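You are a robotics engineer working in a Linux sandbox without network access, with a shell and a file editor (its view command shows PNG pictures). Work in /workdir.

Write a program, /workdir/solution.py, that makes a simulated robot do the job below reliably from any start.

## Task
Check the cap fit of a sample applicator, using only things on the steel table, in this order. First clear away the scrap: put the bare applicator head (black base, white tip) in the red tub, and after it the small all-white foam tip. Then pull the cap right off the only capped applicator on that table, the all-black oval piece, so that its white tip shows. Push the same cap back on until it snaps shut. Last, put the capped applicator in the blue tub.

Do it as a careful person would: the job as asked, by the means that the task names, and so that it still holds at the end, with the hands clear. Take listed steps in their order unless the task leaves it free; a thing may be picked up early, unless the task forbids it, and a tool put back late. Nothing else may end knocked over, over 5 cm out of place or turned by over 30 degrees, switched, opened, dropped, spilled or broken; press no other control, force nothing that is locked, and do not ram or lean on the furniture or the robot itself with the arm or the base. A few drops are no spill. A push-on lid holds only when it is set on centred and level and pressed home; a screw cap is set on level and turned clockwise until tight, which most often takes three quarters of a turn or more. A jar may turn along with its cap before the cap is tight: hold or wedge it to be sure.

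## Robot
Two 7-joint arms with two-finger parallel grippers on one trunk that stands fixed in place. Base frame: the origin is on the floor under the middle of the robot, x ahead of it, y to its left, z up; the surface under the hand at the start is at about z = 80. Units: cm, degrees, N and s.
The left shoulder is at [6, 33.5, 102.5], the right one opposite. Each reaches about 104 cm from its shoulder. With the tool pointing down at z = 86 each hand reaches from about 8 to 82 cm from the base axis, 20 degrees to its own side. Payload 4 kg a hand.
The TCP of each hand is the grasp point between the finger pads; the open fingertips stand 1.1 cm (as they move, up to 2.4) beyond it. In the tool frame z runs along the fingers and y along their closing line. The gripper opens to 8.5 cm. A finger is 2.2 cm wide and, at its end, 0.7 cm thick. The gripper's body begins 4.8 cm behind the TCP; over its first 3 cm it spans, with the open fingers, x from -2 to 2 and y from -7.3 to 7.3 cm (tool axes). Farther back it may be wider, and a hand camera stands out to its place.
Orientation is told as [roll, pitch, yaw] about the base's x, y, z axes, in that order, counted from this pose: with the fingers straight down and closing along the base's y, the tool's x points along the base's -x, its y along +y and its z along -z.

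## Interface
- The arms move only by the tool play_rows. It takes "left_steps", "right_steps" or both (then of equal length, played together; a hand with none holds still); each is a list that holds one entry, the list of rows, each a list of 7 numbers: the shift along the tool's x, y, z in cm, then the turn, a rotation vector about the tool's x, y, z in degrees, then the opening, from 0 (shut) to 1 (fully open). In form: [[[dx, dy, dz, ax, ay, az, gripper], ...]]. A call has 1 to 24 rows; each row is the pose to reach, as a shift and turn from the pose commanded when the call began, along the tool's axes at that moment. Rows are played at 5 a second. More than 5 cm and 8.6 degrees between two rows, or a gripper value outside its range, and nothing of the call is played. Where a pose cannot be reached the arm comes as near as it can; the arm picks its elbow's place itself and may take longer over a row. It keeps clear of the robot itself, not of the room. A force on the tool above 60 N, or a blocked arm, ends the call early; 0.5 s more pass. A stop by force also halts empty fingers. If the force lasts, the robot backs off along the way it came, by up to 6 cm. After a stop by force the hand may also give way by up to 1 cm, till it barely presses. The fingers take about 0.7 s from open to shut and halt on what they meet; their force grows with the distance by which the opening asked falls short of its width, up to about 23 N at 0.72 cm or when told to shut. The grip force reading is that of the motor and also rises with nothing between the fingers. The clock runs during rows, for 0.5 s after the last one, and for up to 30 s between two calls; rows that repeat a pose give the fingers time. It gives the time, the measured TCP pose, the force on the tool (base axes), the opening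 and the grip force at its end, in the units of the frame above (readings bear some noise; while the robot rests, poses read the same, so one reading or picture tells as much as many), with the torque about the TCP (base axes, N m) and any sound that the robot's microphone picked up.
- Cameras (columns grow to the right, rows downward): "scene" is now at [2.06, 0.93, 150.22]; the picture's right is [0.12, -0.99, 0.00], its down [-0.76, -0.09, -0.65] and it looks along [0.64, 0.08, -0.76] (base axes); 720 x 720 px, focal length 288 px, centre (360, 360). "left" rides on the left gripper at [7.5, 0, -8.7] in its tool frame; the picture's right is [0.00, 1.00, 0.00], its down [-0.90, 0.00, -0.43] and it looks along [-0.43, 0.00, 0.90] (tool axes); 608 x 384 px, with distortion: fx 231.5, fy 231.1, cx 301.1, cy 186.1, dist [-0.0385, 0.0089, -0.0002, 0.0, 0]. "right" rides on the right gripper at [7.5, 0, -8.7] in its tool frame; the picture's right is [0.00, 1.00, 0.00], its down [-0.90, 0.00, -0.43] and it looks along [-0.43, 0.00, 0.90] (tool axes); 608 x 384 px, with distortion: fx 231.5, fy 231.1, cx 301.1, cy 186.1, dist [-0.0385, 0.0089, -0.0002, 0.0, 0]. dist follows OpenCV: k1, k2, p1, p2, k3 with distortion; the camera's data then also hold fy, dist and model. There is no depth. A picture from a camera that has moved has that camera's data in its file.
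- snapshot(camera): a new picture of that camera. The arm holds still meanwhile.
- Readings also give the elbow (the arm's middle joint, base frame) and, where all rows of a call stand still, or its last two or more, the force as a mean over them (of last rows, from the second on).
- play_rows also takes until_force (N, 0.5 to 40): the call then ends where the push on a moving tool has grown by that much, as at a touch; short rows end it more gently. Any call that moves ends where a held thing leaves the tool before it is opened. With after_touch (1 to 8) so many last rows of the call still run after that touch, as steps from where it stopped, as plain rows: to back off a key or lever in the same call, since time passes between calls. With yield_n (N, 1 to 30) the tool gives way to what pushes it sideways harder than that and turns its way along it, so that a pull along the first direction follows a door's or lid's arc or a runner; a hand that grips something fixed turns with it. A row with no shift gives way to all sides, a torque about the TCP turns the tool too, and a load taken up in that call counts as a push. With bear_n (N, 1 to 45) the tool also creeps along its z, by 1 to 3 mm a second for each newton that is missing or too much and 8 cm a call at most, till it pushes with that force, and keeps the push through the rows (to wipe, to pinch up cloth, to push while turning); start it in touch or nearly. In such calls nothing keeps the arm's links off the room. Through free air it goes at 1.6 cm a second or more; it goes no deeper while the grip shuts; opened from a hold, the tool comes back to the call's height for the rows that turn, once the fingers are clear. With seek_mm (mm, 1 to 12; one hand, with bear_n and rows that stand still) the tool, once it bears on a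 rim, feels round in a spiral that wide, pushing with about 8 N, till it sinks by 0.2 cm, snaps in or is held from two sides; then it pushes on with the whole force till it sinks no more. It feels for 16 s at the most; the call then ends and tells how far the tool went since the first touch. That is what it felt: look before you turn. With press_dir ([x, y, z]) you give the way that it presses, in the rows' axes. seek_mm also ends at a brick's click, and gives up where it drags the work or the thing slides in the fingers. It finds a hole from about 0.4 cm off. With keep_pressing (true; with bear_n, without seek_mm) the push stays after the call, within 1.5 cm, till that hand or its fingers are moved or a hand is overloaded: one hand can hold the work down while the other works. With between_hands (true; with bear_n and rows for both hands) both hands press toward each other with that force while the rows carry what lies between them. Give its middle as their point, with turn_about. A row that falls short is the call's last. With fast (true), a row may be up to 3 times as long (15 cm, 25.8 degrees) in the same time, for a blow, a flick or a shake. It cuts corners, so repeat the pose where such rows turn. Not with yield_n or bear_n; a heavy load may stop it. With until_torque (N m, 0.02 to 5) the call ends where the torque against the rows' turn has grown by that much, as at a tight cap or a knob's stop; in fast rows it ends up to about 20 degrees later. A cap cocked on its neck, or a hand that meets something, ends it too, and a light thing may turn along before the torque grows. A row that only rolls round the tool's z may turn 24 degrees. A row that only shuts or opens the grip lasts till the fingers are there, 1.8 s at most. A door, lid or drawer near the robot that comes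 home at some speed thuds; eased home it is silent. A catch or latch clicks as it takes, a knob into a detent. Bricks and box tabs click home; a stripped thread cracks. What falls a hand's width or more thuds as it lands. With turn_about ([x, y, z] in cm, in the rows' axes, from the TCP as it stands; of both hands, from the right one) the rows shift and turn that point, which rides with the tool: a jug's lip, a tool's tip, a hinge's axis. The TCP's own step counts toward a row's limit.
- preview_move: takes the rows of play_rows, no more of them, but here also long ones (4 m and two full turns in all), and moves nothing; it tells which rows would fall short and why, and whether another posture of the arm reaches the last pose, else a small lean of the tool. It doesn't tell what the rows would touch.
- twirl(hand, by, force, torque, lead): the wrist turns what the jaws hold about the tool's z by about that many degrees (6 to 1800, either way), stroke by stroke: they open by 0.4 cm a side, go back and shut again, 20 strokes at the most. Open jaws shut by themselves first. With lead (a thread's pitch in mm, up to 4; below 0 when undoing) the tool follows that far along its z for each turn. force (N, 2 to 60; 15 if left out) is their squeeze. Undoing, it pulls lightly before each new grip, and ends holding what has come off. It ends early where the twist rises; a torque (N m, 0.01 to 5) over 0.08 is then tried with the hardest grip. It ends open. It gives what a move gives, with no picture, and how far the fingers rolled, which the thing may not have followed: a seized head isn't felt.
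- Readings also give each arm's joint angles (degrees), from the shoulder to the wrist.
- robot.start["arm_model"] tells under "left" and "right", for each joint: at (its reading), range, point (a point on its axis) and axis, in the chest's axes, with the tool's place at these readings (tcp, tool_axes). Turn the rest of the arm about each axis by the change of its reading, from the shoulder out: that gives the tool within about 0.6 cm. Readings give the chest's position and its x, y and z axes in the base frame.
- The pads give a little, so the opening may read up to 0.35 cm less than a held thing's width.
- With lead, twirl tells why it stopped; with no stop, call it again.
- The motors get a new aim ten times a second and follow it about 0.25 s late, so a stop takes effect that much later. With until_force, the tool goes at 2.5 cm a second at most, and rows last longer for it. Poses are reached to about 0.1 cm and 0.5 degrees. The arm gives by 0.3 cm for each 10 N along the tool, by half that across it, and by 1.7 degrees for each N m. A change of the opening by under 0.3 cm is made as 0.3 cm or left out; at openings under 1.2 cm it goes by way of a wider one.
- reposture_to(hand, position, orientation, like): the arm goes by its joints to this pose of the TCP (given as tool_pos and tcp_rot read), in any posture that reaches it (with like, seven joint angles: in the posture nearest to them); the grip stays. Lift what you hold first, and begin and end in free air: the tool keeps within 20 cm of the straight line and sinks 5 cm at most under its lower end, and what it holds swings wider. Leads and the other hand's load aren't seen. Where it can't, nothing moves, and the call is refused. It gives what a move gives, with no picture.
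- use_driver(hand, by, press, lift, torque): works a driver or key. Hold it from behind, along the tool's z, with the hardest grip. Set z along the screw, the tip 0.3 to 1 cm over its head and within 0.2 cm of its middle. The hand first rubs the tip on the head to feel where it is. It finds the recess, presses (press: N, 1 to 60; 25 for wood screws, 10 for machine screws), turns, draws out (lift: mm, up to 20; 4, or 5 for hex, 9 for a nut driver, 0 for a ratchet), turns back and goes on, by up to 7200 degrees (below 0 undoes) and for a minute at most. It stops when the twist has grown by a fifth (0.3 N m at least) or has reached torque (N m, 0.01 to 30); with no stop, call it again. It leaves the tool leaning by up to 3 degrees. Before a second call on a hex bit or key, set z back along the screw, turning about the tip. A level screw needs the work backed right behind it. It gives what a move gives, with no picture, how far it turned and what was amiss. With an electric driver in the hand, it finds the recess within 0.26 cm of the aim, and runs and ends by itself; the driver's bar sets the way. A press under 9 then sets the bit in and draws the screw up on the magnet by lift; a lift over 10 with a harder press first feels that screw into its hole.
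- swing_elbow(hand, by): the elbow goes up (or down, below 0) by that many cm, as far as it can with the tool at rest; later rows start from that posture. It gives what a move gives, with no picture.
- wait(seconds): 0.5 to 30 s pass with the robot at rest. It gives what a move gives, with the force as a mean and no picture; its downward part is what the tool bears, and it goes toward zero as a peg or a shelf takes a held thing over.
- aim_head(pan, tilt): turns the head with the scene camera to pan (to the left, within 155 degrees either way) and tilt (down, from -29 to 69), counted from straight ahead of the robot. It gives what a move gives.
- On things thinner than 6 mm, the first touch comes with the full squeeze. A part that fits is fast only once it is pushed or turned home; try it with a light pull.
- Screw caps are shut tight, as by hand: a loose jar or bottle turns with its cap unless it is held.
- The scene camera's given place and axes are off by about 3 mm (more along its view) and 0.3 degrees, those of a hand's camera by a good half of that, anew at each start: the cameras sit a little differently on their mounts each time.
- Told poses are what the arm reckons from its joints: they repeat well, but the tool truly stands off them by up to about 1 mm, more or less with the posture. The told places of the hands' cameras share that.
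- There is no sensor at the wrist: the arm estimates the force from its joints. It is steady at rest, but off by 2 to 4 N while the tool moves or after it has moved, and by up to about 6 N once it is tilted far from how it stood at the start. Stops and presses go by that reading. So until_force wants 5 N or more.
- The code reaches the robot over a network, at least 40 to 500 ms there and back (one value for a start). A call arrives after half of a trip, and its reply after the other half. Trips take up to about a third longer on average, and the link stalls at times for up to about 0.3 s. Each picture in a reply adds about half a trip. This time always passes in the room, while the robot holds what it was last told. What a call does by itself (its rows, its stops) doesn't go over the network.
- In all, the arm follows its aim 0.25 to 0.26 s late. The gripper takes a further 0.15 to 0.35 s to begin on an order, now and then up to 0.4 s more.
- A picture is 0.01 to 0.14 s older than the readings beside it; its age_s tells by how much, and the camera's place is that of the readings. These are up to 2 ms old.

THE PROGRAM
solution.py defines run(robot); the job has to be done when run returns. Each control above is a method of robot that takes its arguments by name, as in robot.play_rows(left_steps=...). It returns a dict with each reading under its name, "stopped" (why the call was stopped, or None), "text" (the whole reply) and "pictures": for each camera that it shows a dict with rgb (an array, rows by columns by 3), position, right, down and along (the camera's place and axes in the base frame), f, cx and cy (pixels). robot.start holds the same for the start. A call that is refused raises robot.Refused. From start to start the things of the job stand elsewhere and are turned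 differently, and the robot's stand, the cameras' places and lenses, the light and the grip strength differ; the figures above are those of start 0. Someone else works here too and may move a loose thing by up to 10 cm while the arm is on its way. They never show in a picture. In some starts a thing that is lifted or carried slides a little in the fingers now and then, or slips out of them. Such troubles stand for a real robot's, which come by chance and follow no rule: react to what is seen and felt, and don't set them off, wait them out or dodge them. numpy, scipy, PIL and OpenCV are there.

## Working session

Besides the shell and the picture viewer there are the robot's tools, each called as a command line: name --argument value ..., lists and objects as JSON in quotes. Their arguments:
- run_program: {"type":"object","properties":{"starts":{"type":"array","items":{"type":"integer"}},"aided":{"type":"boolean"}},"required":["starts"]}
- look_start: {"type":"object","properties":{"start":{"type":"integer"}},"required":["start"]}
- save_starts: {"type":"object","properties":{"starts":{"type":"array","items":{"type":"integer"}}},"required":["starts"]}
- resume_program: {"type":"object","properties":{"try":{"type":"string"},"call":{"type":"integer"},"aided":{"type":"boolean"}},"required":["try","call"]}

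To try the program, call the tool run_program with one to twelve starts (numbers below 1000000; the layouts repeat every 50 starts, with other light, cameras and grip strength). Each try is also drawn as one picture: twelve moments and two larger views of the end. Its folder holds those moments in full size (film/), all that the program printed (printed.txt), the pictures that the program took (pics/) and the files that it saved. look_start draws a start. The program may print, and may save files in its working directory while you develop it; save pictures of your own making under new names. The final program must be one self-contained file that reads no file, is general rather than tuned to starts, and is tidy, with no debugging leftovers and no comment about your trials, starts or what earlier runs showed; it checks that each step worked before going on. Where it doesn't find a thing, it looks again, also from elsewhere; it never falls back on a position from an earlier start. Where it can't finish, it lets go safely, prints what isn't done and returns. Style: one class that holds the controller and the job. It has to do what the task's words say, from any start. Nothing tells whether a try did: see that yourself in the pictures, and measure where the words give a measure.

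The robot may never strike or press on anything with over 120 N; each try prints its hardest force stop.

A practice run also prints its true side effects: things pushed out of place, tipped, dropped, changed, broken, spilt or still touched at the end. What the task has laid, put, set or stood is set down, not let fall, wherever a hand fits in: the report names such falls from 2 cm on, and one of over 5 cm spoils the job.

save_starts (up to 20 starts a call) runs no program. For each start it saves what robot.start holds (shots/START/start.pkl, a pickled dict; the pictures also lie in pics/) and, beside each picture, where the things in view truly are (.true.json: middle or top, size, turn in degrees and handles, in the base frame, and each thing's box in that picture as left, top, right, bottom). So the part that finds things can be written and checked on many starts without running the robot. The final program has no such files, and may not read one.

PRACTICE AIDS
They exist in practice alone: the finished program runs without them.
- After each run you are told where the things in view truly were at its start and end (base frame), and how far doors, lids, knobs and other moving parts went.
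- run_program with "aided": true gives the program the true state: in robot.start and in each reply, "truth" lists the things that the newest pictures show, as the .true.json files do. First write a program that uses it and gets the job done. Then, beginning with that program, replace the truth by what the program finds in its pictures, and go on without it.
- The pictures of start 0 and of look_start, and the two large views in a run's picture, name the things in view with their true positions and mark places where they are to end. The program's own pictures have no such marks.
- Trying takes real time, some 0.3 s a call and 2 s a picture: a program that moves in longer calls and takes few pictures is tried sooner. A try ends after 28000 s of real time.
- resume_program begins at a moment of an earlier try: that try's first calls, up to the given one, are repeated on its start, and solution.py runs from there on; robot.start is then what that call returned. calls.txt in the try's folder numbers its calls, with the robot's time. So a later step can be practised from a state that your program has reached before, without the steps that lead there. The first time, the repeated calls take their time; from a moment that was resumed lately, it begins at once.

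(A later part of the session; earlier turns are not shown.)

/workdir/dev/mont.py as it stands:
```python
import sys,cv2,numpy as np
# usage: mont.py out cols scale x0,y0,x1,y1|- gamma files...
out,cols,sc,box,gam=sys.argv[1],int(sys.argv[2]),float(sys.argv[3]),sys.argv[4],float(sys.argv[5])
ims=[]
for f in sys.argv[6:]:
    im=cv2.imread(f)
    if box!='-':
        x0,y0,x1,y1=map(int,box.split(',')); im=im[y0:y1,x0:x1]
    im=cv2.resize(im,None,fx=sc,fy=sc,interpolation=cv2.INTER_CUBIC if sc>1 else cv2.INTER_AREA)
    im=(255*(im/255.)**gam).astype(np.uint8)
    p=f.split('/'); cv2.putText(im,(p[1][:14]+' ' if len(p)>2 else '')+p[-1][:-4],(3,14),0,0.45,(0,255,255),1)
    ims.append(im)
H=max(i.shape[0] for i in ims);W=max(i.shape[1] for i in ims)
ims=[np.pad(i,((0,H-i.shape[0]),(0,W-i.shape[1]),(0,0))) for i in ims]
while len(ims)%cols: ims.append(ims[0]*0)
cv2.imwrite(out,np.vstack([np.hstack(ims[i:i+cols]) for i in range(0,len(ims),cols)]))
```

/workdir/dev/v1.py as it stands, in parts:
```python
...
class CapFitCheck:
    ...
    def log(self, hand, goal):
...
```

View /workdir/view/a.png

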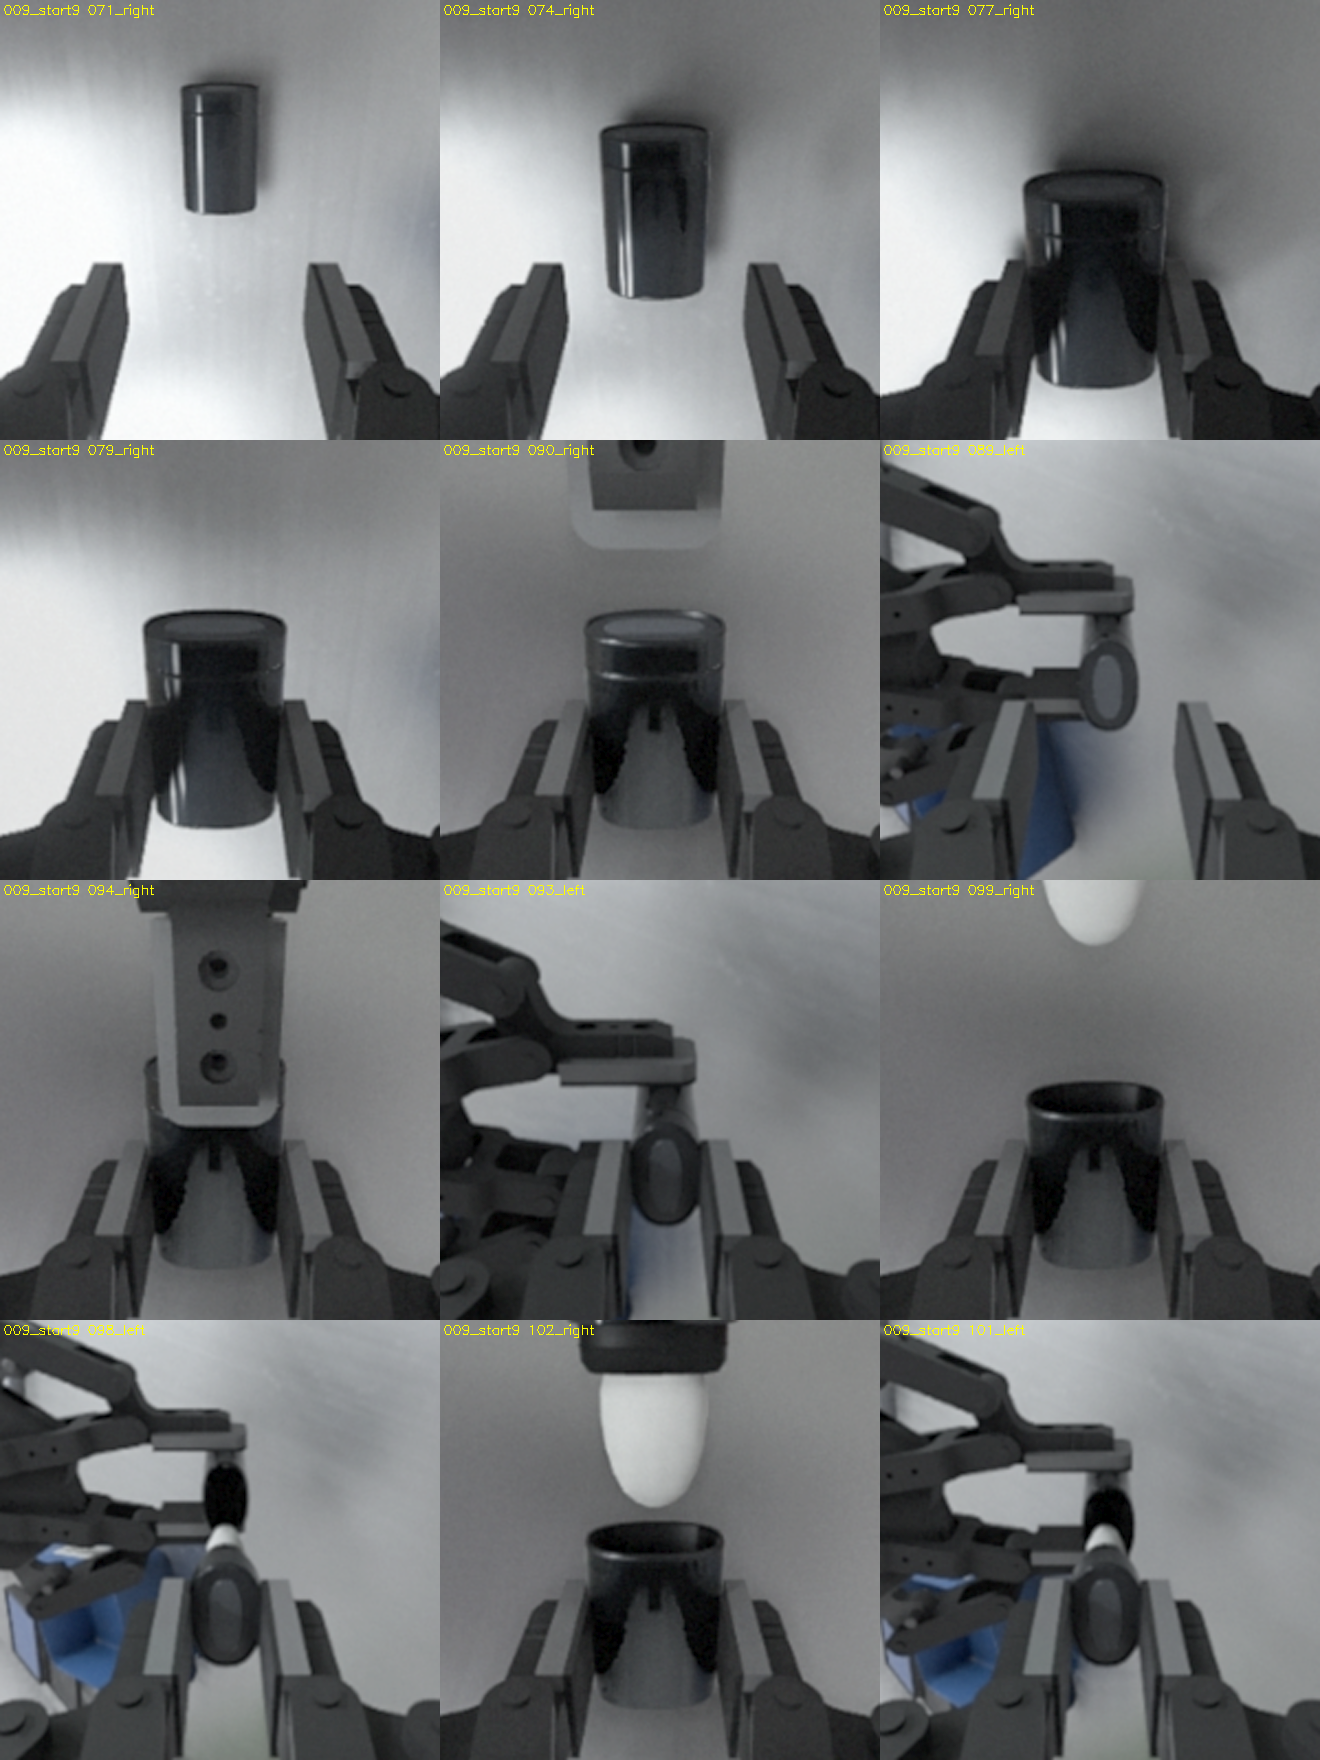

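```bash
cd /workdir && python3 - <<'E'
import pickle,numpy as np,json
for s in [0,1,5,6,7,9,11,14,15,16,21,31,33,34,43,44,46]:
    d=pickle.load(open(f'shots/{s}/start.pkl','rb'))
    print(s,d['left_tcp_rot'],np.round(d['left_joint angles']).astype(int).tolist(),'|',d['right_tcp_rot'],np.round(d['right_joint angles']).astype(int).tolist())
print(d['arm_model']['left']['range'],d['arm_model']['right']['range'])
print(d.keys())
for t in json.load(open('shots/0/pics/000_scene.true.json')) if isinstance(json.load(open('shots/0/pics/000_scene.true.json')),list) else json.load(open('shots/0/pics/000_scene.true.json'))['things']: print(t)
E
cat runs/009_start0/calls.txt | head -5; python3 - <<'E'
import pickle
L=pickle.load(open('/workdir/runs/009_start0/log.pkl','rb'))
seen={}
for l in L:
    for t in l[4] or []: seen.setdefault(t['name'],t)
for t in seen.values(): print(t)
print(L[1][2])
E
```

```text
0 [0.0, 0.0, 0.0] [4, 11, -21, 79, 4, 91, 155] | [0.1, 0.0, -0.2] [-12, 17, -48, 79, 12, 89, 145]
1 [0.0, -0.1, 0.0] [-20, 22, -62, 87, 19, 82, 138] | [0.0, 0.1, 0.0] [-13, 13, -44, 73, 9, 97, 151]
5 [0.0, -0.1, 0.0] [14, 21, -25, 76, 9, 85, 142] | [0.0, -0.1, 0.1] [-36, 22, -80, 83, 22, 93, 138]
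6 [0.0, 0.0, 0.0] [45, 37, -1, 55, 1, 88, 134] | [0.0, 0.0, 0.0] [-72, -6, -38, 95, -4, 90, -146]
7 [0.0, 0.0, 0.0] [50, 25, 1, 68, 0, 87, 130] | [0.1, 0.1, 0.1] [-15, 17, 31, 79, -9, 87, -134]
9 [0.0, 0.0, 0.0] [1, 14, -31, 73, 7, 94, 149] | [0.0, 0.0, 0.0] [-14, 18, -52, 82, 14, 86, 142]
11 [0.0, 0.0, 0.0] [52, 24, 4, 65, -2, 91, 132] | [-0.1, -0.1, 0.0] [-25, 12, 17, 81, -4, 87, -138]
14 [-0.1, 0.0, -0.1] [45, 28, -13, 49, 6, 104, 125] | [0.0, 0.0, 0.1] [11, 6, 37, 83, -4, 92, -155]
15 [0.0, 0.1, 0.1] [32, 46, -18, 33, 13, 102, 138] | [-0.1, -0.1, 0.1] [30, 18, 66, 90, -16, 83, -143]
16 [0.0, 0.0, 0.0] [20, 22, -19, 68, 7, 92, 142] | [0.1, -0.1, 0.0] [-35, 18, -73, 78, 17, 96, 144]
21 [0.0, 0.1, 0.0] [32, 9, -6, 77, 1, 94, 142] | [0.0, 0.0, 0.0] [-41, 34, -83, 84, 34, 91, 140]
31 [0.0, 0.0, 0.0] [32, 44, -13, 36, 9, 100, 140] | [0.1, 0.0, 0.0] [27, 14, 63, 84, -12, 89, -145]
33 [0.1, 0.0, 0.1] [42, 35, 0, 34, 0, 111, 138] | [0.0, 0.0, -0.1] [21, 10, 58, 78, -9, 96, -144]
34 [0.0, 0.0, 0.0] [51, 27, 0, 53, 0, 100, 129] | [0.0, 0.0, 0.0] [-24, 19, 23, 79, -7, 83, -132]
43 [-0.1, -0.1, 0.1] [52, 24, 4, 62, -2, 94, 132] | [0.0, 0.1, 0.0] [7, 9, 37, 82, -5, 91, -150]
44 [0.0, 0.0, 0.1] [51, 25, 2, 76, -1, 80, 131] | [0.0, 0.0, 0.1] [-25, 0, 1, 87, 0, 93, -153]
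46 [0.0, 0.0, -0.1] [46, 37, 3, 40, -2, 103, 136] | [-0.2, 0.0, 0.0] [-23, 14, 19, 80, -4, 86, -138]
[[-175.0, 175.0], [-126.0, 126.0], [-175.0, 175.0], [2.0, 145.0], [-175.0, 175.0], [-117.0, 117.0], [-175.0, 175.0]] [[-175.0, 175.0], [-126.0, 126.0], [-175.0, 175.0], [2.0, 145.0], [-175.0, 175.0], [-117.0, 117.0], [-175.0, 175.0]]
dict_keys(['stopped', 'text', 'clock', 'left_tool_pos', 'left_tcp_rot', 'left_contact_force', 'left_wrist_torque', 'left_width', 'left_grasp_force', 'left_joint angles', 'left_elbow', 'right_tool_pos', 'right_tcp_rot', 'right_contact_force', 'right_wrist_torque', 'right_width', 'right_grasp_force', 'right_joint angles', 'right_elbow', 'chest position', 'chest axes', 'head pan, tilt', 'pictures', 'arm_model'])
{'name': 'applicator head', 'centre': [57.0, 9.8, 80.7], 'size': [3.1, 1.8, 4.4], 'yaw': 0.0, 'tilt': 99, 'foot_top_z': [79.5, 81.9], 'box': [344, 364, 359, 373]}
{'name': 'reject tub', 'centre': [81.6, 12.8, 82.5], 'size': [15.0, 10.5, 5.0], 'yaw': 57.0, 'tilt': 0, 'foot_top_z': [80.0, 85.0], 'box': [329, 292, 378, 333]}
{'name': 'spare white tip', 'centre': [63.0, 3.0, 80.6], 'size': [2.1, 1.2, 2.8], 'yaw': 0.0, 'tilt': 96, 'foot_top_z': [79.8, 81.3], 'box': [371, 354, 380, 360]}
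{'name': 'capped applicator', 'centre': [57.0, -10.2, 80.9], 'size': [3.1, 1.8, 4.4], 'yaw': 0.0, 'tilt': 90, 'foot_top_z': [80.0, 81.8], 'box': [409, 370, 413, 380]}
{'name': 'sample tub', 'centre': [73.4, -13.9, 82.5], 'size': [15.0, 10.5, 5.0], 'yaw': 38.0, 'tilt': 0, 'foot_top_z': [80.0, 85.0], 'box': [404, 312, 454, 359]}
{'name': 'black cap', 'centre': [57.0, -10.9, 80.9], 'size': [3.1, 1.8, 4.2], 'yaw': 0.0, 'tilt': 90, 'foot_top_z': [80.0, 81.8], 'box': [412, 370, 427, 381]}
1 4.8 s play_rows
2 9.7 s play_rows
3 11.0 s play_rows
4 16.7 s play_rows
5 17.8 s play_rows
{'name': 'applicator head', 'centre': [57.0, 9.8, 80.7], 'size': [3.1, 1.8, 4.4], 'yaw': 0.0, 'tilt': 99, 'foot_top_z': [79.5, 81.9]}
{'name': 'reject tub', 'centre': [81.6, 12.8, 82.5], 'size': [15.0, 10.5, 5.0], 'yaw': 57.0, 'tilt': 0, 'foot_top_z': [80.0, 85.0]}
{'name': 'spare white tip', 'centre': [63.0, 3.0, 80.6], 'size': [2.1, 1.2, 2.8], 'yaw': 0.0, 'tilt': 96, 'foot_top_z': [79.8, 81.3]}
{'name': 'capped applicator', 'centre': [57.0, -10.2, 80.9], 'size': [3.1, 1.8, 4.4], 'yaw': 0.0, 'tilt': 90, 'foot_top_z': [80.0, 81.8]}
{'name': 'sample tub', 'centre': [73.4, -13.9, 82.5], 'size': [15.0, 10.5, 5.0], 'yaw': 38.0, 'tilt': 0, 'foot_top_z': [80.0, 85.0]}
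{'name': 'black cap', 'centre': [57.0, -10.9, 80.9], 'size': [3.1, 1.8, 4.2], 'yaw': 0.0, 'tilt': 90, 'foot_top_z': [80.0, 81.8]}
{'name': 'inspection lamp', 'centre': [81.7, 32.0, 102.8], 'size': [17.0, 37.4, 45.6], 'yaw': -90.0, 'tilt': 0, 'foot_top_z': [80.0, 125.6]}
{'name': 'spray bottle trigger', 'centre': [89.6, -4.3, 102.5], 'handles': [[89.6, -3.6, 102.0]], 'moves': 'turns', 'axis': [-1.0, 0.0, 0.0], 'pivot': [89.6, -4.7, 104.8], 'now': -0.0, 'shut_open': [0.0, 20.0]}
{'name': 'spray bottle', 'centre': [89.6, -8.0, 93.5], 'size': [11.1, 5.8, 27.0], 'yaw': -90.0, 'tilt': 0, 'foot_top_z': [80.0, 107.0]}
{'name': 'inspection lamp cord', 'centre': [100.1, 11.7, 82.8], 'corners': [[91.9, 23.4, 80.7], [91.9, 23.4, 80.7], [101.8, 3.8, 83.5], [102.8, 5.2, 93.4]], 'top_z': 94.0}
{'name': 'inspection lamp switch', 'centre': [88.9, 27.3, 82.2], 'handles': [[88.9, 27.3, 82.5]], 'moves': 'slides', 'axis': [0.0, 0.0, -1.0], 'now': -0.0, 'shut_open': [0.0, 0.2]}
{'name': 'inspection lamp plug', 'centre': [103.8, 5.0, 97.0], 'size': [3.6, 4.0, 4.3], 'yaw': -90.0, 'tilt': 90, 'foot_top_z': [95.0, 99.0]}
{'position': array([ 57.03,  18.17, 100.65]), 'right': array([ 1.    , -0.002 , -0.0054]), 'down': array([ 5.000e-04, -9.023e-01,  4.311e-01]), 'along': array([-0.0057, -0.4311, -0.9023]), 'f': 231.5, 'cx': 301.1, 'cy': 186.1, 'fy': 231.1, 'dist': array([-0.0385,  0.0089, -0.0002,  0.    ,  0.    ]), 'model': 'radial', 'age_s': 0.037}
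```

```bash
cd /workdir && python3 dev/mont.py view/a.png 2 1 - 1 runs/009_start0/pics/008_scene.png $(ls runs/009_start6/pics/*_scene.png | sed -n 2p) runs/009_start9/pics/008_scene.png $(ls runs/009_start16/pics/*_scene.png | sed -n 2p)
```

```text
(no output)
```

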